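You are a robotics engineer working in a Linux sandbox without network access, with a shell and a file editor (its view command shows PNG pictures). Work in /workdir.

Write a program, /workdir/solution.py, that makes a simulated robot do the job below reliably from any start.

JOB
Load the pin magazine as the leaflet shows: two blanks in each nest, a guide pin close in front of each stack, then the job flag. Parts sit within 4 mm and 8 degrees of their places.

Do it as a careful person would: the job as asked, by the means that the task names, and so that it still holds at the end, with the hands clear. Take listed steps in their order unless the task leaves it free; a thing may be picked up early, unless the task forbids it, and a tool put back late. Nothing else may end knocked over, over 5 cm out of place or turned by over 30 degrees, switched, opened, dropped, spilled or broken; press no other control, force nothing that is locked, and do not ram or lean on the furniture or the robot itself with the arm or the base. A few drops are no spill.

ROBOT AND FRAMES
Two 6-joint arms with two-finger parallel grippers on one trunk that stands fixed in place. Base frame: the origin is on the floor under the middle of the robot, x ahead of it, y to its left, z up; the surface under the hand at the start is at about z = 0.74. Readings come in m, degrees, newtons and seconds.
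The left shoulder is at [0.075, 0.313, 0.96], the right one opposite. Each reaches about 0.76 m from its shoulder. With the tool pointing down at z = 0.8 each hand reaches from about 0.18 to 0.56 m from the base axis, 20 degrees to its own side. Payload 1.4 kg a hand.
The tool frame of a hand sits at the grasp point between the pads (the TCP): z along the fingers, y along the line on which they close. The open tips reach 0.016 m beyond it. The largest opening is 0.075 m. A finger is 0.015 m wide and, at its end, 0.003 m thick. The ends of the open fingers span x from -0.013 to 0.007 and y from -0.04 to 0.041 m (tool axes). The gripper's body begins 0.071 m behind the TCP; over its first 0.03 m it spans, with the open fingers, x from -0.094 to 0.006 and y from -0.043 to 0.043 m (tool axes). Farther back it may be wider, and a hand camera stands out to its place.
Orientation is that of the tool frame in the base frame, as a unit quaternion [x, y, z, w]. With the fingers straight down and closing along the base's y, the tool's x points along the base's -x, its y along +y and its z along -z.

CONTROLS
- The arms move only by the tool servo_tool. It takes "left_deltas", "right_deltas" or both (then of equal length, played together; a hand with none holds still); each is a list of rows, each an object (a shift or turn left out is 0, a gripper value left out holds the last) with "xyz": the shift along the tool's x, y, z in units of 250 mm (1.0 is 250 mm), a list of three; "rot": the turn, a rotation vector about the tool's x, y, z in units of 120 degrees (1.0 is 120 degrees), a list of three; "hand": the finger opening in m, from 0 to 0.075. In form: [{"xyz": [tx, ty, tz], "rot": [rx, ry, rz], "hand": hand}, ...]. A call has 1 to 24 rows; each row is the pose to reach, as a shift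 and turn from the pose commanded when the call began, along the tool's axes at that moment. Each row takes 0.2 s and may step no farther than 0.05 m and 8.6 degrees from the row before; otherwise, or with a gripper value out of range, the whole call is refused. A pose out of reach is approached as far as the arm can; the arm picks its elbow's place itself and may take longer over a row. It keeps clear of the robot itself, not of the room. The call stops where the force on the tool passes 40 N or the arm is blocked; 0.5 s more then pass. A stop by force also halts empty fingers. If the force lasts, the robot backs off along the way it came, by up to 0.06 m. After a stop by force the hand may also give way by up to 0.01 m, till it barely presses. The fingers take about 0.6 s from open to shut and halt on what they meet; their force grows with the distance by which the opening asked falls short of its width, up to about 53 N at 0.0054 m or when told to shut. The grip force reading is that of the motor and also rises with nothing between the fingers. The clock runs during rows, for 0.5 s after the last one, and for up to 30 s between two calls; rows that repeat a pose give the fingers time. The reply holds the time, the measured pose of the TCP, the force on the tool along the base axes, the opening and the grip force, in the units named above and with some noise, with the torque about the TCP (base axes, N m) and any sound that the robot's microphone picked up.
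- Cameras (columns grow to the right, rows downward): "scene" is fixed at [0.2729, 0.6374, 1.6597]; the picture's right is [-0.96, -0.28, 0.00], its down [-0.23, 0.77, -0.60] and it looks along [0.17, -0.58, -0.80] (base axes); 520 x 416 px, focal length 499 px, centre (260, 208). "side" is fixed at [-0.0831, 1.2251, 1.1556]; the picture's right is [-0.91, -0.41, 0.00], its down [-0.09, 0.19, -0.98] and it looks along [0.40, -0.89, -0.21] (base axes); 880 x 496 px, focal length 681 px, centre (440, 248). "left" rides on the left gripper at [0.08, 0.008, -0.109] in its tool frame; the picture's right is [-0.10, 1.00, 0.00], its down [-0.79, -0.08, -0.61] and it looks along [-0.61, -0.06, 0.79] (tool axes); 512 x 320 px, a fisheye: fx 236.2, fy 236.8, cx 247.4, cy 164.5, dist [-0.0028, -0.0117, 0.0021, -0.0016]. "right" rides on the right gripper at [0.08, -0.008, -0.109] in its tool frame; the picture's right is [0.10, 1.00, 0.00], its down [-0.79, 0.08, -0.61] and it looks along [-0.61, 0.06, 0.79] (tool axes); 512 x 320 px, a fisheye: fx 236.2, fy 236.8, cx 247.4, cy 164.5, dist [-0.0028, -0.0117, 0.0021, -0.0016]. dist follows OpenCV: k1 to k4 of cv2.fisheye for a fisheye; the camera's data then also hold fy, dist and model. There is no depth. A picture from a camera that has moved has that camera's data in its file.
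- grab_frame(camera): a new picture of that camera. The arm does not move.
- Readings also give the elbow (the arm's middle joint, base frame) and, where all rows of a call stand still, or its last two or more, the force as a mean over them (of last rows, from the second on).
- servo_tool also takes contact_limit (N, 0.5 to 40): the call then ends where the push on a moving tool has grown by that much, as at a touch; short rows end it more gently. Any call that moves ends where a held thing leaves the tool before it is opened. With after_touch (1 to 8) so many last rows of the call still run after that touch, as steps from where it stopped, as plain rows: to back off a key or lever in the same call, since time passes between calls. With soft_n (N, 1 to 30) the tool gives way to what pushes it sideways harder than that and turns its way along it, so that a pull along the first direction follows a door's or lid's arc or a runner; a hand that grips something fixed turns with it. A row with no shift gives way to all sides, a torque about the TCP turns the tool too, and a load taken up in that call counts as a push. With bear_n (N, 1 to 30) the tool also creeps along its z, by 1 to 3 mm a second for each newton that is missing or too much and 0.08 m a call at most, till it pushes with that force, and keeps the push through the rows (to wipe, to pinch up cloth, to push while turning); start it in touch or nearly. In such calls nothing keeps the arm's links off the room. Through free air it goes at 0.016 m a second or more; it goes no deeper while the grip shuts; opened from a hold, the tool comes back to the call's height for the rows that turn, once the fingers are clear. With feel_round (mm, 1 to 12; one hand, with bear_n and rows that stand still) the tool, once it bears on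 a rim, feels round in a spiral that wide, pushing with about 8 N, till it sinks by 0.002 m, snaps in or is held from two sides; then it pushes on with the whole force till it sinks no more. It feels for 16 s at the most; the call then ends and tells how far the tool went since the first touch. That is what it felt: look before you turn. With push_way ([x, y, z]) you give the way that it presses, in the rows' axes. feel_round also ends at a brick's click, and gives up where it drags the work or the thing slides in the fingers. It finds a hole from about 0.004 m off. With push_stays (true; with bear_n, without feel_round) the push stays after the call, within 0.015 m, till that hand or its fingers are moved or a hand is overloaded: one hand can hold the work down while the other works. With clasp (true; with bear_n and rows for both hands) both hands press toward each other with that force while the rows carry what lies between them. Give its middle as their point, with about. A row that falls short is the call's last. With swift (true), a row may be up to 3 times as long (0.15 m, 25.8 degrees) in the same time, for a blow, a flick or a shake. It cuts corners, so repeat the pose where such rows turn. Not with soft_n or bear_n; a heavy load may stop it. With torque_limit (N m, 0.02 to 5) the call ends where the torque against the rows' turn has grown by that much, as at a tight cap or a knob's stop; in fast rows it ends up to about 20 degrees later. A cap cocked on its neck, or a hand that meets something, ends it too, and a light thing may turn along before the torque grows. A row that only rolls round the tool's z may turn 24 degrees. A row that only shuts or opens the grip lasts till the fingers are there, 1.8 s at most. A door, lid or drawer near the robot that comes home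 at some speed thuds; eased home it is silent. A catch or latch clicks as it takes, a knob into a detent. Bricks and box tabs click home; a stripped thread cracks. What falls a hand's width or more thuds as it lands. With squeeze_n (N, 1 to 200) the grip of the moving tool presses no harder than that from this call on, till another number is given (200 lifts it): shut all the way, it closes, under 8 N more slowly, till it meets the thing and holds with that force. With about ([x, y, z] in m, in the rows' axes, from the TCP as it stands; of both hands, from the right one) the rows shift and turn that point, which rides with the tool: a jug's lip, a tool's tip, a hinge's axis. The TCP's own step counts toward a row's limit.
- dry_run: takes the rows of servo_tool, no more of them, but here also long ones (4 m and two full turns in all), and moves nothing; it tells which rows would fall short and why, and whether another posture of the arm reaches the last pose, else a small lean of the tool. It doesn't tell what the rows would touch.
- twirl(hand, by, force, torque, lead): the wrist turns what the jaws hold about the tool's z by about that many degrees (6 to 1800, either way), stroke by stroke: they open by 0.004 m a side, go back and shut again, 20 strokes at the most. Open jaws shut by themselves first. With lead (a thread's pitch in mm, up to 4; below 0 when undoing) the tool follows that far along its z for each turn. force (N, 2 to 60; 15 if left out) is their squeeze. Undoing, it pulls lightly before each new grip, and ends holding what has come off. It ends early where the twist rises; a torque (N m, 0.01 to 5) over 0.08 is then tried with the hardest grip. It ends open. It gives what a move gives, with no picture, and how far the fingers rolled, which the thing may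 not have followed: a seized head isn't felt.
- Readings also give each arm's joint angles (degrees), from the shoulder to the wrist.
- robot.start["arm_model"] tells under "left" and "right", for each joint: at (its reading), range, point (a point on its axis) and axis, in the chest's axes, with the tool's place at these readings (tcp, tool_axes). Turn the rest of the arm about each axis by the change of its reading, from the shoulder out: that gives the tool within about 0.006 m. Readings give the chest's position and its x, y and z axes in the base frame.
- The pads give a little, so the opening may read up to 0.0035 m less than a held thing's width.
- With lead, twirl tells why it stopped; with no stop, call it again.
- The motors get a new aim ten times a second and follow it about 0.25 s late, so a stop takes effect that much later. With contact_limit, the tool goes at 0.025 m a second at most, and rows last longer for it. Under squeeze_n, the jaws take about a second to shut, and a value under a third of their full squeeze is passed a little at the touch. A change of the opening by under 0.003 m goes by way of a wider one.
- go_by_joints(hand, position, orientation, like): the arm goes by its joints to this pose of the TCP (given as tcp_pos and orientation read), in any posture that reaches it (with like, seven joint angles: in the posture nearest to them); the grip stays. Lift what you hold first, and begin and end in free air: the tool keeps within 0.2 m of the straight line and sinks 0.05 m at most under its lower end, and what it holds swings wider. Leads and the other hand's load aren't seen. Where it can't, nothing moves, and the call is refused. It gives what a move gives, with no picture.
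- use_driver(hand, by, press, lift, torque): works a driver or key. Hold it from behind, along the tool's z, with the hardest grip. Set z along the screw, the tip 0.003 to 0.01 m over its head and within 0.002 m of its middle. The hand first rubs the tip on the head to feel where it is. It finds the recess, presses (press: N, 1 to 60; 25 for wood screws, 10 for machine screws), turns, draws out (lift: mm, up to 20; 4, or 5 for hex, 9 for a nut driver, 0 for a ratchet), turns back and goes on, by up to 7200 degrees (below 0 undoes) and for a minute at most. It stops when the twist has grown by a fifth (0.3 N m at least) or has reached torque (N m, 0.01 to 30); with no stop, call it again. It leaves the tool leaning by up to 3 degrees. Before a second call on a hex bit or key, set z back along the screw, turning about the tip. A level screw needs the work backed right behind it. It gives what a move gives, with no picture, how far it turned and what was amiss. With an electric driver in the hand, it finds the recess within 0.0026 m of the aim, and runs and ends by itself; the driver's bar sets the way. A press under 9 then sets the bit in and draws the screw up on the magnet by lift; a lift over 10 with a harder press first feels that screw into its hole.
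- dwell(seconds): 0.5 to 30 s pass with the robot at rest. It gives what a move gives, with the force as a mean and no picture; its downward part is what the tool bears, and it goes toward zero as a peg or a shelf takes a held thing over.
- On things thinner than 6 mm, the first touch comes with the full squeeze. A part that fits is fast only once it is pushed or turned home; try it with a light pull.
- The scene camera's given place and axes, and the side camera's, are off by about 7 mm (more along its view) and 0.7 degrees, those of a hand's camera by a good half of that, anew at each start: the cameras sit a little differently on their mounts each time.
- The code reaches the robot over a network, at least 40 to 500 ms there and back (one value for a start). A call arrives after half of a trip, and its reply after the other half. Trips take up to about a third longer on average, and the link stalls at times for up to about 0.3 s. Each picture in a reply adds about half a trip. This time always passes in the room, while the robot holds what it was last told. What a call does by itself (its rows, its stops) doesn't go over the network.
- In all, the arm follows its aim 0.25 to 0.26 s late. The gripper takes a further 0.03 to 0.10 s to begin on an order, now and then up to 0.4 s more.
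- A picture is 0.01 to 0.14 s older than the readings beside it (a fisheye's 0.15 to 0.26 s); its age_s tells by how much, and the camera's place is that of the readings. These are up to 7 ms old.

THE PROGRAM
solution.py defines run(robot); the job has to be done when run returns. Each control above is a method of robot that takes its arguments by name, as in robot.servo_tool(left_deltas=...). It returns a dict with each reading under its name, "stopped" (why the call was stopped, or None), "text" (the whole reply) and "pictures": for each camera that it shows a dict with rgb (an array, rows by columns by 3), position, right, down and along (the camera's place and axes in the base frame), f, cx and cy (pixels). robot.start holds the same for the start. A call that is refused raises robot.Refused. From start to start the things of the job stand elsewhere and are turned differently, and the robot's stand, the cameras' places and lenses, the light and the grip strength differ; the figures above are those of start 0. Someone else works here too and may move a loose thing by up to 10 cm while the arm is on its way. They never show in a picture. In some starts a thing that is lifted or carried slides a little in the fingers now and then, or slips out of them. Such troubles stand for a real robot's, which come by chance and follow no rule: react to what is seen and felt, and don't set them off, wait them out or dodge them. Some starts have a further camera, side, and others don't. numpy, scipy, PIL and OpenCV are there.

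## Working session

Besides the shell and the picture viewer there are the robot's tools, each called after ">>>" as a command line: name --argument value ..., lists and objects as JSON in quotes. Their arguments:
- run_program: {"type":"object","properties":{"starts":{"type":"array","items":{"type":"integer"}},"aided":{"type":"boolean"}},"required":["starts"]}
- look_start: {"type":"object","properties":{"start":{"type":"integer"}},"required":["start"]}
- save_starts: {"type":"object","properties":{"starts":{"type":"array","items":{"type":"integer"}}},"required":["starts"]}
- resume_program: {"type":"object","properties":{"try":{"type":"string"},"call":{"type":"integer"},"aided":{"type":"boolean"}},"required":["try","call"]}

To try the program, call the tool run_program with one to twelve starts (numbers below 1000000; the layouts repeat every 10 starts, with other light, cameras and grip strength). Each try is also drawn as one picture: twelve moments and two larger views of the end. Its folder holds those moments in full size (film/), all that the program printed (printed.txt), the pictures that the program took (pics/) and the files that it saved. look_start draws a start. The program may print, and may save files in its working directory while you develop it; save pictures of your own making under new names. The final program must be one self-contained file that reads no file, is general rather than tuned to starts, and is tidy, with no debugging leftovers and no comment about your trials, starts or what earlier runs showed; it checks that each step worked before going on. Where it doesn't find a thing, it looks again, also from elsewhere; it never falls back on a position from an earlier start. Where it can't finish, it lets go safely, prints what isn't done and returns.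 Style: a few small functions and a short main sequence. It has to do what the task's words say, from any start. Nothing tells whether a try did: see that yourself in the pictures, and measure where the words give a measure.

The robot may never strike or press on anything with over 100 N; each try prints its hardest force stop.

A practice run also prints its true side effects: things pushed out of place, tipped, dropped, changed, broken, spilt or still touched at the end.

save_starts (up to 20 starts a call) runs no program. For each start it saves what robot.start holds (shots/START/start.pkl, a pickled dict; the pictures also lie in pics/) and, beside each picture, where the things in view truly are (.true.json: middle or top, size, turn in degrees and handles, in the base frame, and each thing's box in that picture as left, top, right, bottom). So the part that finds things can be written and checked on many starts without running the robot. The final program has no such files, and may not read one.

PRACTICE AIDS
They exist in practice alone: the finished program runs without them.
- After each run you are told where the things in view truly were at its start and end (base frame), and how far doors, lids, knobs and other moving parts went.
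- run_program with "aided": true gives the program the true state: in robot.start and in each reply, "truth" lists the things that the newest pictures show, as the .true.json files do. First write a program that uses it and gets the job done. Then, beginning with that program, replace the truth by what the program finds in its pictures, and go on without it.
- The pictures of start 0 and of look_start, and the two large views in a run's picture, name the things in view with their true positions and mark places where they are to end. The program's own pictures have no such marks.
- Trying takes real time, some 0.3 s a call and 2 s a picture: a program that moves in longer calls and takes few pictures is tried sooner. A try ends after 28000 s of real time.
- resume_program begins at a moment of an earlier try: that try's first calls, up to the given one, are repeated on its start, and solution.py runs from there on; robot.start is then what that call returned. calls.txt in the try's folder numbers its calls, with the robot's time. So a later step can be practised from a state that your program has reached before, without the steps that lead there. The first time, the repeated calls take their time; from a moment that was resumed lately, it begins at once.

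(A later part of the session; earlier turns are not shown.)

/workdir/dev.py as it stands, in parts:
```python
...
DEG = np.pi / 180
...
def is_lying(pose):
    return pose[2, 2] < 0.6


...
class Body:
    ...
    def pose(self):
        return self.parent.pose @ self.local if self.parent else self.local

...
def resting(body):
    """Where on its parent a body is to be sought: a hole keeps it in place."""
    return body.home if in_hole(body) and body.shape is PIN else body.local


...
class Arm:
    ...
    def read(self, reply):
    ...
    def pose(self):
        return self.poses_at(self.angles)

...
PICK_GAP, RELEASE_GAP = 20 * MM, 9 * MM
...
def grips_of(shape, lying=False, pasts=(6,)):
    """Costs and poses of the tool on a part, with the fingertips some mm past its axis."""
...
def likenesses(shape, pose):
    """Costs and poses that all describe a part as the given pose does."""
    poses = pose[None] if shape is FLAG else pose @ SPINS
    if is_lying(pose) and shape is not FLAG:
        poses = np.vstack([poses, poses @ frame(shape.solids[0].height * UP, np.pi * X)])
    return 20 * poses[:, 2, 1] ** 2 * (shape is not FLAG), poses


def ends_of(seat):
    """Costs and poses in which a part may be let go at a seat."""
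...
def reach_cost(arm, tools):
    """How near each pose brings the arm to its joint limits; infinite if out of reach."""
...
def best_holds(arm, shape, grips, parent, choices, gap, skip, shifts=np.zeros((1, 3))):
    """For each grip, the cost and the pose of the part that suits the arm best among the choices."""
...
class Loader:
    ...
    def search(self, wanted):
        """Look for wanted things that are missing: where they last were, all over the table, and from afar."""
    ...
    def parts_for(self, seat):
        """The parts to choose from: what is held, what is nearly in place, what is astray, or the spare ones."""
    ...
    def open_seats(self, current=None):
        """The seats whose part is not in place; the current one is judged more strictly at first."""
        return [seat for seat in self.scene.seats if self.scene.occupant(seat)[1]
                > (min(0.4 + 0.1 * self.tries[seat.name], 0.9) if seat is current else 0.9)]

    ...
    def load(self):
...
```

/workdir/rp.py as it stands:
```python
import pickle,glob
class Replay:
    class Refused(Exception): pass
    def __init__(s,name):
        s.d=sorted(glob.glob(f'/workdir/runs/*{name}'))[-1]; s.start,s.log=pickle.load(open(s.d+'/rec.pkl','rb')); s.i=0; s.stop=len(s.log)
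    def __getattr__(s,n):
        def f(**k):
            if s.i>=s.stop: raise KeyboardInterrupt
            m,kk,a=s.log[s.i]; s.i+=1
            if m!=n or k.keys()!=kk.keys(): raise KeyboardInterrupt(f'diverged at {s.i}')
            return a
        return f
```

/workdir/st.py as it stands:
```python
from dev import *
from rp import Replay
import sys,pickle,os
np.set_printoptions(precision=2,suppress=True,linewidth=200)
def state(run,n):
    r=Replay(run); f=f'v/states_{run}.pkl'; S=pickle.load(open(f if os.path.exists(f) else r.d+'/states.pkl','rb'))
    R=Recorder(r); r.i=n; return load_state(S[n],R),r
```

>>> run_program --starts '[33,35,37,38]' --aided true

```text
start 33: the program ran to its end; ended at 608 s after 150 calls; force stops 0; side effects: none; picture: runs/028_start33/film.png
truly, at the start (base frame, m): pin magazine middle [0.53, 0.138, 0.789], turned -8.0 degrees; large blank middle [0.42, 0.013, 0.756], turned -98.0 degrees; large blank middle [0.67, -0.292, 0.756], turned -72.0 degrees; small blank middle [0.437, -0.08, 0.756], turned 37.0 degrees; small blank middle [0.719, -0.105, 0.756], turned -70.0 degrees; small blank middle [0.639, -0.06, 0.756], turned -24.0 degrees; small blank middle [0.486, -0.289, 0.756], turned 41.0 degrees; large blank middle [0.705, -0.209, 0.756], turned 21.0 degrees; large blank middle [0.525, -0.116, 0.756], turned 17.0 degrees; guide pin middle [0.5, 0.541, 0.792], turned -102.0 degrees; guide pin middle [0.49, 0.497, 0.792], turned -102.0 degrees; guide pin middle [0.481, 0.453, 0.792], turned -102.0 degrees; guide pin middle [0.549, 0.53, 0.792], turned -102.0 degrees; job flag middle [0.53, 0.442, 0.781], turned -102.0 degrees; pin rack middle [0.515, 0.492, 0.753], turned -102.0 degrees
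truly, at the end (base frame, m): pin magazine middle [0.53, 0.138, 0.789], turned -8.0 degrees; large blank middle [0.42, 0.013, 0.756], turned -98.0 degrees; large blank middle [0.67, -0.292, 0.756], turned -72.0 degrees; small blank middle [0.437, -0.08, 0.756], turned 37.0 degrees; small blank middle [0.719, -0.105, 0.756], turned -70.0 degrees; small blank middle [0.639, -0.06, 0.756], turned -24.0 degrees; small blank middle [0.486, -0.289, 0.756], turned 41.0 degrees; large blank middle [0.705, -0.209, 0.756], turned 21.0 degrees; large blank middle [0.525, -0.116, 0.756], turned 17.0 degrees; guide pin middle [0.5, 0.541, 0.792], turned -102.0 degrees; guide pin middle [0.49, 0.497, 0.792], turned -102.0 degrees; guide pin middle [0.487, 0.139, 0.792], turned -159.0 degrees; guide pin middle [0.399, 0.135, 0.792], turned -158.0 degrees; job flag middle [0.652, 0.436, 0.746], turned -93.0 degrees
ag is no longer between the fingers.
Setback: no grip brings a job flag to its place.
Setback: no grip brings a job flag to its place.
Setback: no grip brings a job flag to its place.
Setback: no grip brings a job flag to its place.
Setback: no grip brings a job flag to its place.
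Setback: no grip brings a job flag to its place.
Setback: no grip brings a job flag to its place.
Setback: no grip brings a job flag to its place.
Setback: no grip brings a job flag to its place.
Setback: no grip brings a job flag to its place.
Setback: no grip brings a job flag to its place.
Not done: the job flag.

start 35: the program ran to its end; ended at 494 s after 202 calls; force stops 0; side effects: none; picture: runs/028_start35/film.png
truly, at the start (base frame, m): pin magazine middle [0.533, 0.086, 0.789], turned -31.0 degrees; large blank middle [0.545, -0.142, 0.756], turned -92.0 degrees; large blank middle [0.642, -0.412, 0.756], turned -124.0 degrees; small blank middle [0.439, -0.232, 0.756], turned 47.0 degrees; small blank middle [0.681, -0.097, 0.756], turned -21.0 degrees; small blank middle [0.571, -0.253, 0.756], turned -42.0 degrees; small blank middle [0.403, -0.301, 0.756], turned -18.0 degrees; large blank middle [0.751, -0.213, 0.756], turned 11.0 degrees; large blank middle [0.658, -0.314, 0.756], turned 41.0 degrees; guide pin middle [0.494, 0.42, 0.792], turned -73.0 degrees; guide pin middle [0.507, 0.377, 0.792], turned -73.0 degrees; guide pin middle [0.52, 0.334, 0.792], turned -73.0 degrees; guide pin middle [0.541, 0.434, 0.792], turned -73.0 degrees; job flag middle [0.568, 0.348, 0.781], turned -73.0 degrees; pin rack middle [0.531, 0.384, 0.753], turned -73.0 degrees
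truly, at the end (base frame, m): pin magazine middle [0.533, 0.086, 0.789], turned -31.0 degrees; large blank middle [0.545, -0.142, 0.756], turned -92.0 degrees; large blank middle [0.642, -0.412, 0.756], turned -124.0 degrees; small blank middle [0.439, -0.232, 0.756], turned 47.0 degrees; small blank middle [0.681, -0.097, 0.756], turned -21.0 degrees; small blank middle [0.571, -0.253, 0.756], turned -42.0 degrees; small blank middle [0.403, -0.301, 0.756], turned -18.0 degrees; large blank middle [0.751, -0.213, 0.756], turned 11.0 degrees; large blank middle [0.658, -0.314, 0.756], turned 41.0 degrees; guide pin middle [0.386, 0.144, 0.805], turned -102.0 degrees; guide pin middle [0.507, 0.377, 0.792], turned -73.0 degrees; guide pin middle [0.445, 0.23, 0.746], turned 74.0 degrees; guide pin middle [0.414, 0.133, 0.797], turned -109.0 degrees; job flag middle [0.568, 0.348, 0.781], turned -73.0 degrees
k: the guide pin is no longer between the fingers.
Setback: no grip brings a guide pin to its place.
Setback: no grip brings a guide pin to its place.
Setback: no grip brings a guide pin to its place.
Setback: no grip brings a guide pin to its place.
Setback: no grip brings a guide pin to its place.
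Setback: no grip brings a guide pin to its place.
Setback: no grip brings a guide pin to its place.
Setback: no grip brings a guide pin to its place.
Setback: no grip brings a guide pin to its place.
Setback: no grip brings a guide pin to its place.
Not done: the guide pin of nest 2, the job flag.

start 37: the program did not end by itself; ended at 470 s after 137 calls; force stops 0; side effects: none; picture: runs/028_start37/film.png
truly, at the start (base frame, m): pin magazine middle [0.494, 0.183, 0.789], turned 7.0 degrees; large blank middle [0.671, -0.02, 0.756], turned -95.0 degrees; large blank middle [0.616, -0.286, 0.756], turned -92.0 degrees; small blank middle [0.462, -0.12, 0.756], turned 166.0 degrees; small blank middle [0.602, -0.006, 0.756], turned -84.0 degrees; small blank middle [0.677, -0.103, 0.756], turned -38.0 degrees; small blank middle [0.537, -0.278, 0.756], turned -20.0 degrees; large blank middle [0.732, -0.232, 0.756], turned 37.0 degrees; large blank middle [0.624, -0.194, 0.756], turned 30.0 degrees; guide pin middle [0.504, 0.473, 0.792], turned -119.0 degrees; guide pin middle [0.482, 0.434, 0.792], turned -119.0 degrees; guide pin middle [0.46, 0.395, 0.792], turned -119.0 degrees; guide pin middle [0.548, 0.449, 0.792], turned -119.0 degrees; job flag middle [0.504, 0.37, 0.781], turned -119.0 degrees; pin rack middle [0.504, 0.422, 0.753], turned -119.0 degrees
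truly, at the end (base frame, m): pin magazine middle [0.494, 0.183, 0.789], turned 7.0 degrees; large blank middle [0.671, -0.02, 0.756], turned -95.0 degrees; large blank middle [0.616, -0.286, 0.756], turned -92.0 degrees; small blank middle [0.462, -0.12, 0.756], turned 166.0 degrees; small blank middle [0.602, -0.006, 0.756], turned -84.0 degrees; small blank middle [0.677, -0.103, 0.756], turned -38.0 degrees; small blank middle [0.537, -0.278, 0.756], turned -20.0 degrees; large blank middle [0.732, -0.232, 0.756], turned 37.0 degrees; large blank middle [0.624, -0.194, 0.756], turned 30.0 degrees; guide pin middle [0.504, 0.473, 0.792], turned -119.0 degrees; guide pin middle [0.369, 0.146, 0.792], turned -134.0 degrees; guide pin middle [0.485, 0.386, 0.797], turned -124.0 degrees; guide pin middle [0.548, 0.449, 0.792], turned -119.0 degrees; job flag middle [0.506, 0.369, 0.781], turned -120.0 degrees; pin rack middle [0.504, 0.422, 0.753], turned -119.0 degrees; leaflet middle [0.91, 0.207, 0.873], turned -93.0 degrees

start 38: the program ran to its end; ended at 299 s after 71 calls; force stops 0; side effects: none; picture: runs/028_start38/film.png
truly, at the start (base frame, m): pin magazine middle [0.495, -0.06, 0.789], turned -153.0 degrees; large blank middle [0.385, -0.257, 0.756], turned -102.0 degrees; large blank middle [0.565, -0.432, 0.756], turned -111.0 degrees; small blank middle [0.495, -0.276, 0.756], turned 64.0 degrees; small blank middle [0.66, -0.243, 0.756], turned -37.0 degrees; small blank middle [0.555, -0.257, 0.756], turned 7.0 degrees; small blank middle [0.391, -0.338, 0.756], turned 20.0 degrees; large blank middle [0.654, -0.352, 0.756], turned -9.0 degrees; large blank middle [0.572, -0.325, 0.756], turned 1.0 degrees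; guide pin middle [0.567, 0.394, 0.792], turned -101.0 degrees; guide pin middle [0.558, 0.35, 0.792], turned -101.0 degrees; guide pin middle [0.549, 0.306, 0.792], turned -101.0 degrees; guide pin middle [0.616, 0.384, 0.792], turned -101.0 degrees; job flag middle [0.598, 0.296, 0.781], turned -101.0 degrees; pin rack middle [0.582, 0.345, 0.753], turned -101.0 degrees
truly, at the end (base frame, m): pin magazine middle [0.495, -0.06, 0.789], turned -153.0 degrees; large blank middle [0.385, -0.257, 0.756], turned -102.0 degrees; large blank middle [0.565, -0.432, 0.756], turned -111.0 degrees; small blank middle [0.495, -0.276, 0.756], turned 64.0 degrees; small blank middle [0.66, -0.243, 0.756], turned -37.0 degrees; small blank middle [0.555, -0.257, 0.756], turned 7.0 degrees; small blank middle [0.391, -0.338, 0.756], turned 20.0 degrees; large blank middle [0.654, -0.352, 0.756], turned -9.0 degrees; large blank middle [0.572, -0.325, 0.756], turned 1.0 degrees; guide pin middle [0.567, 0.394, 0.792], turned -101.0 degrees; guide pin middle [0.558, 0.35, 0.792], turned -101.0 degrees; guide pin middle [0.549, 0.306, 0.792], turned -101.0 degrees; guide pin middle [0.66, 0.38, 0.763], turned -89.0 degrees; job flag middle [0.598, 0.296, 0.781], turned -101.0 degrees
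a guide pin to its place.
Setback: no grip brings a guide pin to its place.
Setback: no grip brings a guide pin to its place.
Setback: no grip brings a guide pin to its place.
Setback: no grip brings a guide pin to its place.
Setback: no grip brings a guide pin to its place.
Setback: no grip brings a guide pin to its place.
Setback: no grip brings a guide pin to its place.
Setback: no grip brings a guide pin to its place.
Setback: no grip brings a guide pin to its place.
Setback: no grip brings a guide pin to its place.
Not done: the guide pin of nest 1, the guide pin of nest 2, the job flag.
```

```bash
cd /workdir; for s in 33 35 37 38; do echo == $s; grep -E "depth|SETB|MOVE|FOUND|LOST|DROP|closed|cpu|REPLY" runs/028_start$s/out.txt | grep -v "FOUND \(large\|small\|maga\|rack\)" | cut -c1-170 | uniq -f1 | head -32; done; ls runs/028_start37; tail -3 runs/028_start37/calls.txt | cut -c1-300; tail -3 runs/028_start37/printed.txt
```

```text
== 33
[26] MOVE the guide pin of nest 1 left 0.0  pitch 35 spin -110 tip [-2.6  0.  70. ] off [0. 0. 6.]
[36] closed 0.0109 [-0.3  0.1  1. ]
[38] DROP the guide pin of nest 1
[57] depth -0.5 [-0.5  0.5 -7.7]
[59] depth -0.5 [ -0.4   0.5 -12.5]
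[62] MOVE the guide pin of nest 2 left 0.0  pitch 35 spin -100 tip [-2.6  0.  70. ] off [0. 0. 6.]
[70] closed 0.0109 [0.4 0.7 2.9]
[72] DROP the guide pin of nest 2
[74] SETBACK work_on the guide pin is no longer between the fingers
[75] SETBACK grip the guide pin is no longer between the fingers
[78] FOUND guide pin est [-93.  304.7  52. ] tilt 0.1 yaw -94 | est-true [-0.6 -0.5 -0. ] true tilt 0 yaw -104.0
[78] MOVE the guide pin of nest 2 left 0.0  pitch 35 spin -100 tip [-2.6  0.  70. ] off [0. 0. 6.]
[86] closed 0.0109 [-1.3  0.6  2.6]
[102] depth -0.5 [-0.4 -0.2 -3.5]
[104] depth -0.5 [  0.7  -0.2 -11.3]
[107] MOVE the job flag left 1.2  pitch 12 spin -90 tip [-0.  -4.3 46. ] off [0. 0. 0.]
[116] closed 0.0291 [-1.5 -0.2 -0.1]
[118] DROP the job flag
[120] SETBACK work_on the job flag is no longer between the fingers
[121] SETBACK grip the job flag is no longer between the fingers
[127] FOUND job flag est [ 83.2 312.4   8. ] tilt 86.6 yaw 92 | est-true [3.9 0.3 2. ] true tilt 90 yaw -85.0
[129] SETBACK work_on no grip brings a job flag to its place
[150] cpu 662
== 35
[26] MOVE the guide pin of nest 1 left 0.0  pitch 35 spin -80 tip [-2.6  0.  70. ] off [0. 0. 6.]
[38] closed 0.0109 [-2.4 -1.3  0.3]
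[40] DROP the guide pin of nest 1
[42] SETBACK work_on the guide pin is no longer between the fingers
[43] SETBACK grip the guide pin is no longer between the fingers
[46] FOUND guide pin est [-204.1  266.7   52. ] tilt 0.7 yaw -42 | est-true [-15.5 -14.3  -7. ] true tilt 34 yaw -38.0
[46] MOVE the guide pin of nest 1 left 0.0  pitch 35 spin -80 tip [-2.6  0.  70. ] off [0. 0. 6.]
[62] closed 0.0 [ 1.6  0.2 -0.8]
[63] SETBACK work_on the fingers shut to 0 mm on a guide pin
[67] FOUND guide pin est [-204.6  266.7   52. ] tilt 0.4 yaw -42 | est-true [-15.9 -14.3  -7. ] true tilt 34 yaw -38.0
[67] MOVE the guide pin of nest 1 left 0.0  pitch 35 spin -80 tip [-2.6  0.  70. ] off [0. 0. 6.]
[82] closed 0.0 [ 0.4 -0.4  1.4]
[83] SETBACK work_on the fingers shut to 0 mm on a guide pin
[87] FOUND guide pin est [-204.3  266.7   52. ] tilt 0.6 yaw -42 | est-true [-15.7 -14.2  -7. ] true tilt 34 yaw -38.0
[87] MOVE the guide pin of nest 1 left 0.1  pitch 24 spin -80 tip [-3.6  0.  70. ] off [0. 0. 6.]
[95] closed 0.0109 [0.9 0.4 0.9]
[114] depth -0.5 [ 1.3 -0.1 -3.3]
[116] depth -0.5 [  1.5   0.1 -10.2]
[119] MOVE the guide pin of nest 2 left 0.0  pitch 35 spin -80 tip [-2.6  0.  70. ] off [0. 0. 6.]
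[123] LOST guide pin
[123] SETBACK work_on the guide pin is not where it was
[160] MOVE the guide pin of nest 2 left 0.0  pitch 35 spin -80 tip [-2.6  0.  70. ] off [0. 0. 6.]
[168] FOUND guide pin est [-67.5  28.4  30. ] tilt 89.8 yaw 62 | est-true [ 58.7  49.4 -27. ] true tilt 4 yaw -78.0
[169] closed 0.0109 [0.9 1.2 0.6]
[171] DROP the guide pin of nest 2
[173] SETBACK work_on the guide pin is no longer between the fingers
[174] SETBACK grip the guide pin is no longer between the fingers
[181] FOUND guide pin est [-147.9   77.8    5.9] tilt 90.0 yaw 112 | est-true [ 1.7 -0.3 -0.1] true tilt 90 yaw 105.0
[183] SETBACK work_on no grip brings a guide pin to its place
[202] cpu 210
== 37
[26] MOVE the guide pin of nest 1 left 0.0  pitch 35 spin -90 tip [-2.6  0.  70. ] off [0. 0. 6.]
[36] closed 0.0108 [0.1 0.2 1.8]
[38] DROP the guide pin of nest 1
[40] SETBACK work_on the guide pin is no longer between the fingers
[41] SETBACK grip the guide pin is no longer between the fingers
== 38
[28] MOVE the guide pin of nest 1 left 0.2  pitch 45 spin 40 tip [-1.4  0.  70. ] off [0. 0. 6.]
[38] closed 0.011 [ 0.5 -0.3  1.5]
[40] DROP the guide pin of nest 1
[42] SETBACK work_on the guide pin is no longer between the fingers
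[43] SETBACK grip the guide pin is no longer between the fingers
[48] FOUND guide pin est [-345.2 -319.7   24. ] tilt 65.0 yaw -84 | est-true [ 1.6 -2.5  1. ] true tilt 113 yaw 64.0
[50] SETBACK work_on no grip brings a guide pin to its place
[71] cpu 184
calls.txt
film
film.png
out.txt
pics
printed.txt
solution.py
135 469.1 s servo_tool
136 469.2 s grab_frame
137 469.7 s grab_frame
```

```bash
cd /workdir && cat runs/028_start37/printed.txt | tail -5; tail -22 runs/028_start37/calls.txt | tr '\n' ';'; tail -2 runs/028_start37/out.txt | cut -c1-200; free -m; cat ov.py; export OMP_NUM_THREADS=1; python ov.py 028_start35 46,55,61,123,
```

```text
116 373.6 s grab_frame;117 387.3 s servo_tool;118 387.4 s grab_frame;119 387.9 s grab_frame;120 401.5 s servo_tool;121 401.6 s grab_frame;122 402.2 s grab_frame;123 414.9 s servo_tool;124 415.0 s grab_frame;125 415.6 s grab_frame;126 429.5 s servo_tool;127 429.6 s grab_frame;128 430.2 s grab_frame;129 443.0 s servo_tool;130 443.1 s grab_frame;131 443.7 s grab_frame;132 456.2 s servo_tool;133 456.4 s grab_frame;134 456.9 s grab_frame;135 469.1 s servo_tool;136 469.2 s grab_frame;137 469.7 s grab_frame;[76] look right  F [ 2.6  0.1 -0.2]
      see ma!0.64/2.5/430 ra1.00/0.3/70 la0.89/0.4/37 sm0.90/0.1/30 la0.86/0.2/37 sm!0.73/0.2/30 la0.89/0.2/37 sm0.83/0.4/30 la0.86/0.4/37 sm!0.29/1.9/28 gu1.00/0.3/31 gu1.00/0.6/31 gu0.94/0.5/31 jo!0
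               total        used        free      shared  buff/cache   available
Mem:            3984         362        3211          13         641        3622
Swap:              0           0           0
"overlay sheet: ov.py run first last [step] ; or ov.py run n1,n2,..."
import sys,glob,pickle,cv2,numpy as np
d=sorted(glob.glob(f'runs/*{sys.argv[1]}'))[-1]; start,log=pickle.load(open(d+'/rec.pkl','rb')); _,marks=pickle.load(open(d+'/dbg.pkl','rb'))
G=[i+1 for i,(n,k,a) in enumerate(log) if n=='grab_frame']
N=[min(G,key=lambda g:abs(g-int(x))) for x in sys.argv[2].split(',') if x] if ',' in sys.argv[2] else [g for g in G if int(sys.argv[2])<=g<=int(sys.argv[3])][::int(sys.argv[4]) if len(sys.argv)>4 else 1]
N=N[:12]; k=1 if len(N)>4 else 1.5 if len(N)>1 else 2.5; ims=[]; c=3 if len(N)>4 else 2 if len(N)>1 else 1
for n in N:
    cam,p=list(log[n-1][2]['pictures'].items())[0]
    im=cv2.resize(np.uint8(255*(p['rgb']/255)**.8),None,fx=k,fy=k,interpolation=cv2.INTER_CUBIC)
    for px,good,ok in marks.get(n,[]):
        for u,g in zip(px,good):
            u=np.clip((u+.5)*k-.5,-9,9999).round().astype(int); cv2.rectangle(im,tuple(u),tuple(u+(k>1.4)),((0,255,0) if ok else (0,200,255)) if g else (255,0,0),-1)
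    if cam in('left','right'): im=im[::-1,::-1].copy()
    else: im=cv2.resize(im,(int(512*k),int(320*k)),interpolation=cv2.INTER_AREA)
    cv2.putText(im,str(n),(5,25),0,.8,(255,0,0),2); ims.append(im)
ims+=[ims[0]*0]*(-len(ims)%c)
cv2.imwrite('v/a.png',np.vstack([np.hstack(ims[i:i+c]) for i in range(0,len(ims),c)])[:,:,::-1])
```

View /workdir/v/a.png

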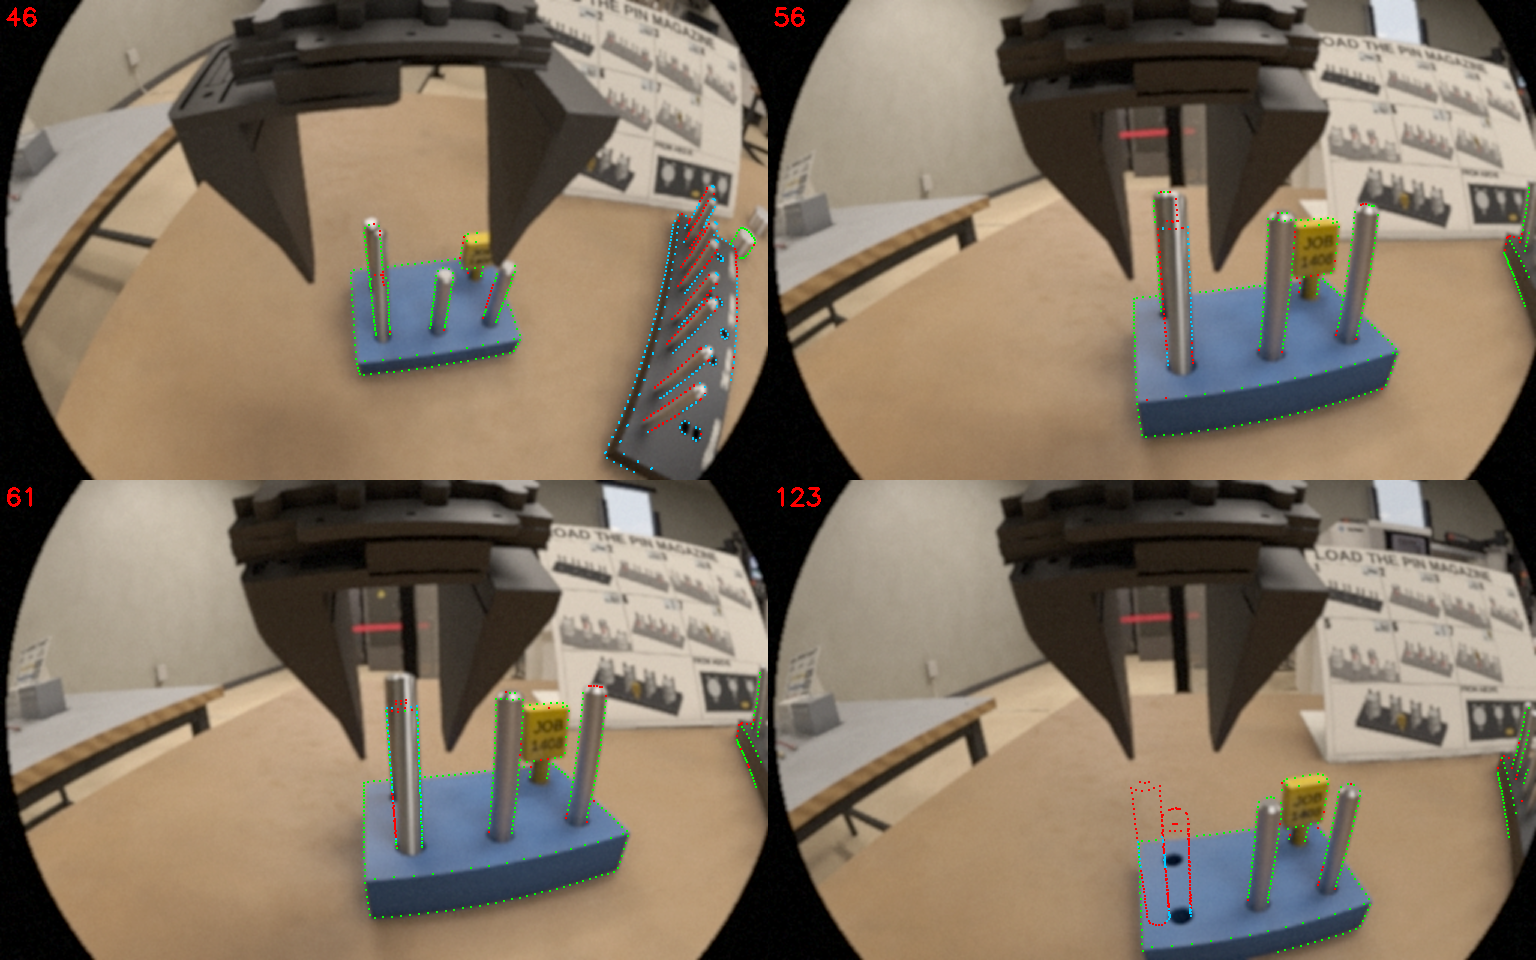

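```bash
cd /workdir && awk '{printf "%s:%s:%s ",$1,$2,substr($4,1,1)}' runs/028_start37/calls.txt | cut -c600-; echo; ls -la --time-style=full-iso runs/028_start3*/ | grep -E "out.txt|calls|rec.pkl|solution"; ls runs/028_start37/pics | tail -4; dmesg 2>/dev/null | tail -3; ulimit -a | grep -E "cpu|mem"
```

```text
.7:s 61:170.8:g 62:181.2:s 63:181.4:g 64:200.9:s 65:201.1:g 66:205.2:s 67:205.4:g 68:219.1:s 69:224.0:s 70:224.2:g 71:228.1:s 72:228.3:g 73:246.4:s 74:246.6:g 75:250.4:s 76:250.5:g 77:256.1:s 78:256.2:g 79:277.6:g 80:287.9:s 81:289.6:s 82:289.8:g 83:295.9:s 84:296.1:g 85:300.7:s 86:301.9:s 87:303.8:s 88:304.0:g 89:306.2:s 90:308.5:s 91:310.6:s 92:314.1:s 93:314.3:g 94:315.6:g 95:319.2:s 96:319.4:g 97:321.8:s 98:323.0:s 99:324.3:s 100:324.4:g 101:325.3:g 102:328.3:s 103:329.6:s 104:329.7:g 105:332.2:s 106:332.3:g 107:334.4:s 108:336.8:s 109:336.9:g 110:355.0:s 111:356.7:s 112:356.9:g 113:357.4:g 114:372.9:s 115:373.0:g 116:373.6:g 117:387.3:s 118:387.4:g 119:387.9:g 120:401.5:s 121:401.6:g 122:402.2:g 123:414.9:s 124:415.0:g 125:415.6:g 126:429.5:s 127:429.6:g 128:430.2:g 129:443.0:s 130:443.1:g 131:443.7:g 132:456.2:s 133:456.4:g 134:456.9:g 135:469.1:s 136:469.2:g 137:469.7:g 

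-rw-r--r--  1 agent agent      3298 1970-01-01 00:00:00.000000000 +0000 calls.txt
-rw-r--r--  1 agent agent     15140 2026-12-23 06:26:48.346919529 +0000 out.txt
-rw-r--r--  1 agent agent  31560931 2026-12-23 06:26:48.054919542 +0000 rec.pkl
-rw-r--r--  1 agent agent     90592 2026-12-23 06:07:07.198212854 +0000 solution.py
-rw-r--r--  1 agent agent       4488 1970-01-01 00:00:00.000000000 +0000 calls.txt
-rw-r--r--  1 agent agent      22980 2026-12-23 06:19:36.734938912 +0000 out.txt
-rw-r--r--  1 agent agent   47489998 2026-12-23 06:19:35.558938965 +0000 rec.pkl
-rw-r--r--  1 agent agent      90592 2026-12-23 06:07:06.728630397 +0000 solution.py
-rw-r--r--  1 agent agent    2996 1970-01-01 00:00:00.000000000 +0000 calls.txt
-rw-r--r--  1 agent agent    8843 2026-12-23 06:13:39.346954962 +0000 out.txt
-rw-r--r--  1 agent agent   90592 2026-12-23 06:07:03.834634326 +0000 solution.py
-rw-r--r--  1 agent agent      1504 1970-01-01 00:00:00.000000000 +0000 calls.txt
-rw-r--r--  1 agent agent      8190 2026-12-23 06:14:36.830952380 +0000 out.txt
-rw-r--r--  1 agent agent  18954748 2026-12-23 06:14:36.534952394 +0000 rec.pkl
-rw-r--r--  1 agent agent     90592 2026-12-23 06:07:07.931680779 +0000 solution.py
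170_left.json
170_left.png
171_left.json
171_left.png
max locked memory           (kbytes, -l) 8192
max memory size             (kbytes, -m) unlimited
cpu time                   (seconds, -t) unlimited
virtual memory              (kbytes, -v) unlimited
```

View /workdir/runs/028_start37/film.png

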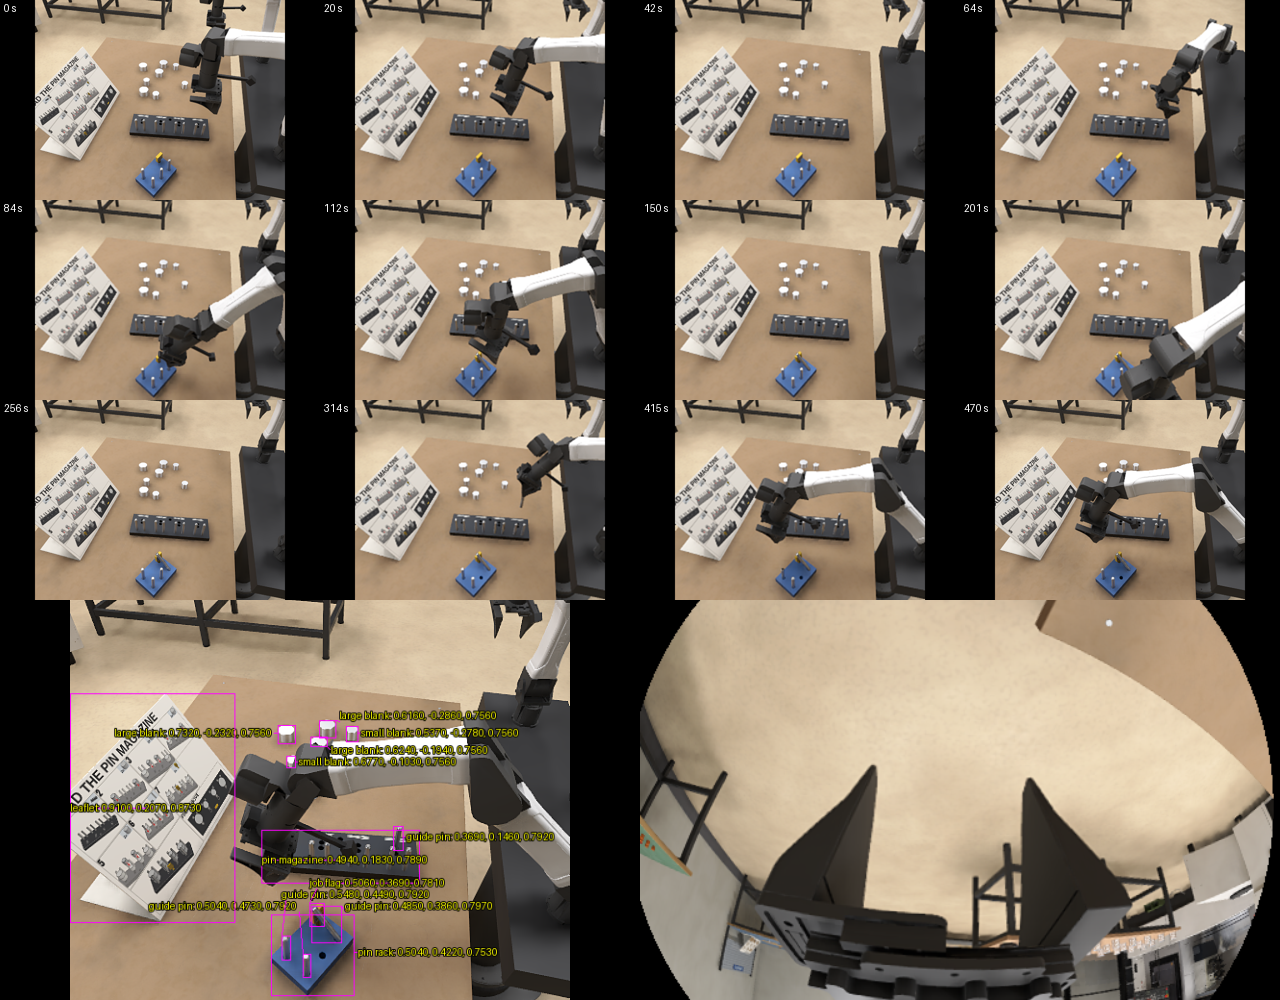

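```bash
cd /workdir && ls -la runs/028_*/states.pkl; df -h /workdir | tail -1; python - <<'E'
import glob,re
for f in sorted(glob.glob('runs/*/out.txt')):
    t=open(f).read()
    if 'DROP' in t: continue
    ev=re.findall(r'\] (MOVE|SETBACK work_on the [a-z ]* is no longer)(.*)',t); n=0; o=[]
    for k,r in ev:
        if k=='MOVE': n+=1
        else: o.append((n,k[20:25]))
    print(f[5:-8],n,o,end=' | ')
E
```

```text
-rw-r--r-- 1 agent agent  205778530 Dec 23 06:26 runs/028_start33/states.pkl
-rw-r--r-- 1 agent agent 1403576018 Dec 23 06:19 runs/028_start35/states.pkl
-rw-r--r-- 1 agent agent  212221673 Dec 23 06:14 runs/028_start38/states.pkl
/dev/vda        252G  8.2G   73G  11% /
008_start6 1 [] | 009_start6 1 [] | 010_start6 5 [] | 011_start14 0 [] | 011_start3 14 [] | 011_start6 14 [] | 011_start7 15 [] | 012_start20 14 [] | 012_start21 16 [] | 012_start22 16 [] | 012_start23 11 [] | 012_start24 6 [] | 012_start25 14 [] | 012_start26 19 [] | 012_start27 23 [] | 012_start28 10 [] | 012_start29 17 [] | 012_start32 15 [(15, 'guide')] | 012_start34 5 [] | 013_start27 0 [] | 014_start23 5 [] | 014_start32 5 [] | 015_start23 17 [] | 015_start24 7 [] | 015_start27 19 [] | 015_start28 17 [] | 015_start32 16 [] | 015_start34 9 [] | 016_start24 0 [] | 017_start24 0 [] | 018_start24 0 [] | 019_start24 0 [] | 020_start24 0 [] | 021_start24 11 [] | 022_start24 0 [] | 023_start32 0 [] | 024_start24 12 [(7, 'guide')] | 025_start24 3 [] | 025_start32 3 [] | 
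```

```bash
cd /workdir && python - <<'E'
import glob,re,pickle
for s in (33,35,38):
    f=f'runs/028_start{s}/states.pkl'; S=pickle.load(open(f,'rb')); keep={33:(127,),35:(181,46),38:(48,)}[s]
    print(list(S)); S={k:v for k,v in S.items() if k in keep or len(v)<5e6}; pickle.dump(S,open(f,'wb'))
for f in sorted(glob.glob('runs/*/out.txt')):
    t=open(f).read()
    if 'DROP' in t: continue
    ev=re.findall(r'\] (MOVE|SETBACK)(.*)',t); n=0; o=[]; last=''
    for k,r in ev:
        if k=='MOVE': n+=1; last=r
        elif re.search('slip|left the|no longer|lost|drop',r): o.append((n,last[:22],r[-40:]))
    if o: print(f[5:-8],n,o)
E
```

```text
[26, 62, 78, 107, 127, 129, 131, 133, 135, 137, 139, 141, 143, 145, 147]
[26, 46, 67, 87, 119, 160, 181, 183, 185, 187, 189, 191, 193, 195, 197, 199]
[28, 48, 50, 52, 54, 56, 58, 60, 62, 64, 66, 68]
012_start21 16 [(5, ' the upper blank of ne', 'e commanded pose is now the measured one'), (5, ' the upper blank of ne', 'e blank is no longer between the fingers'), (10, ' the upper blank of ne', 'e commanded pose is now the measured one'), (10, ' the upper blank of ne', 'l blank is no longer between the fingers')]
012_start32 15 [(15, ' the guide pin of nest', 'ide pin is no longer between the fingers'), (15, ' the guide pin of nest', 'e commanded pose is now the measured one')]
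015_start23 17 [(8, ' the upper blank of ne', 'e commanded pose is now the measured one'), (8, ' the upper blank of ne', 'l blank is no longer between the fingers'), (10, ' the upper blank of ne', 'e commanded pose is now the measured one'), (10, ' the upper blank of ne', 'l blank is no longer between the fingers'), (15, ' the guide pin of nest', 'e commanded pose is now the measured one'), (15, ' the guide pin of nest', 'ide pin is no longer between the fingers')]
024_start24 12 [(7, ' the guide pin of nest', 'ide pin is no longer between the fingers'), (7, ' the guide pin of nest', 'e commanded pose is now the measured one')]
```

```bash
cd /workdir && export OMP_NUM_THREADS=1 OPENBLAS_NUM_THREADS=1 && cat > t33.py <<'E'
from st import *
import time
for run,n in (('028_start35',181),('028_start33',127),('028_start38',48)):
    L,r=state(run,n); sc=L.scene; seat=L.open_seats()[0]; part=L.parts_for(seat)[0]; shape=part.shape
    print(run,seat.name,part.pose[:3,3],part.pose[:3,2], [ (b.pose[:3,3].round(2)) for b in sc.bodies if is_lying(b.pose)])
    costs,grips=grips_of(shape,True,(3.5,))
    for arm in L.arms:
        t=time.time(); ch=likenesses(shape,resting(part))
        rc=(ch[0]+reach_cost(arm,part.parent.pose@ch[1]@grips[:,None])).min(1)
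        c=best_holds(arm,shape,grips,part.parent,ch,PICK_GAP,[part])[0]
        f=best_holds(arm,shape,grips,seat.parent,ends_of(seat),RELEASE_GAP,[part])[0]
        F=lambda v:' '.join('  -' if x>99 else f'{x:3.0f}' for x in v[::2])
        print(arm.side[0],'reach',F(rc)); print('  pick ',F(c)); print('  final',F(f),round(time.time()-t,1))
print(arm.linkage.low/DEG,arm.linkage.high/DEG,arm.linkage.zero/DEG,arm.linkage.base)
E
python t33.py
```

```text
028_start35 the guide pin of nest 2 [0.46 0.19 0.77] [ 0.53 -0.85  0.  ] [array([0.46, 0.19, 0.77]), array([0.39, 0.24, 0.75])]
l reach   -   -   -   -  18  15  15  16  16   -   0   0   0
  pick    -   -   -   -   -   -   -   -   -   -   -   -   -
  final   0   0   0   0   0   0   0   0   0   0   -   -   - 0.3
r reach   -   -  16   8   6   4   4   4   4   3   4   3   3
  pick    -   -   -   -   -   -   -   -   -   -   -   -   -
  final   -   -   -   0   0   0   0   0   0   0   -   -   - 0.3
028_start33 the job flag [0.64 0.43 0.75] [ 0.99 -0.11  0.06] [array([0.64, 0.43, 0.75])]
l reach   -   -   -   -   -   -   -   -   -   -   -   -   -   -   -   -   -   -   -   -   -   -   -   -   -   -   -   -   -   -   -   -   -   -   -   -   -   -   -   -   -   -   -   -   -   -   -   -   -   -   -   0
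  pick    -   -   -   -   -   -   -   -   -   -   -   -   -   -   -   -   -   -   -   -   -   -   -   -   -   -   -   -   -   -   -   -   -   -   -   -   -   -   -   -   -   -   -   -   -   -   -   -   -   -   -   -
  final   -   0   0   3   -   -   -   -   -   -   -   -   -   1   1   4  14  13  15   -   -  16  16   -   -   -   -  12  12  15   -   -   -   -   -   -   -   -   -   1   0   2   2   1   3   -   -   4   4   -   -   - 0.6
r reach   -   -   -   -   -   -   -   -   -   -   -   -   -   -   -   -   -   -   -   -   -   -   -   -   -   -   -   -   -   -   -   -   -   -   -   -   -   -   -   -   -   -   -   -   -   -   -   -   -   -   -   -
  pick    -   -   -   -   -   -   -   -   -   -   -   -   -   -   -   -   -   -   -   -   -   -   -   -   -   -   -   -   -   -   -   -   -   -   -   -   -   -   -   -   -   -   -   -   -   -   -   -   -   -   -   -
  final   -   -   -   -   -   -   -   -   -   -   -   -   -   -   -   -   -   0   0   0   0   0   0   -   -   -   -   -   -   -   -   -   -   -   -   -   -   -   -   -   -   -   -  12  12  12  12  12  12   -   -   - 0.5
028_start38 the guide pin of nest 1 [0.7  0.38 0.74] [-0.91  0.02  0.42] [array([0.7 , 0.38, 0.74])]
l reach   0   0  13  16  16  17  17  17  18   -   -   -  16
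  pick    -   -   -   -   -   -   -   -   -   -   -   -   -
  final   -   -   -   0   0   0   0   0   0   0   -   -   - 0.3
r reach   -   -   -   -   -   -   -   -   -   -   -   -   -
  pick    -   -   -   -   -   -   -   -   -   -   -   -   -
  final   -   -   -   1   0   0   0   0   0   0   -   -   - 0.2
[-143.  -83.   29.  -84.    7. -113.] [168. 113. 160.  84. 173. 113.] [-32.33   4.82  93.14  81.67  90.63 -32.02] [ 0.06 -0.3   0.  ]
```

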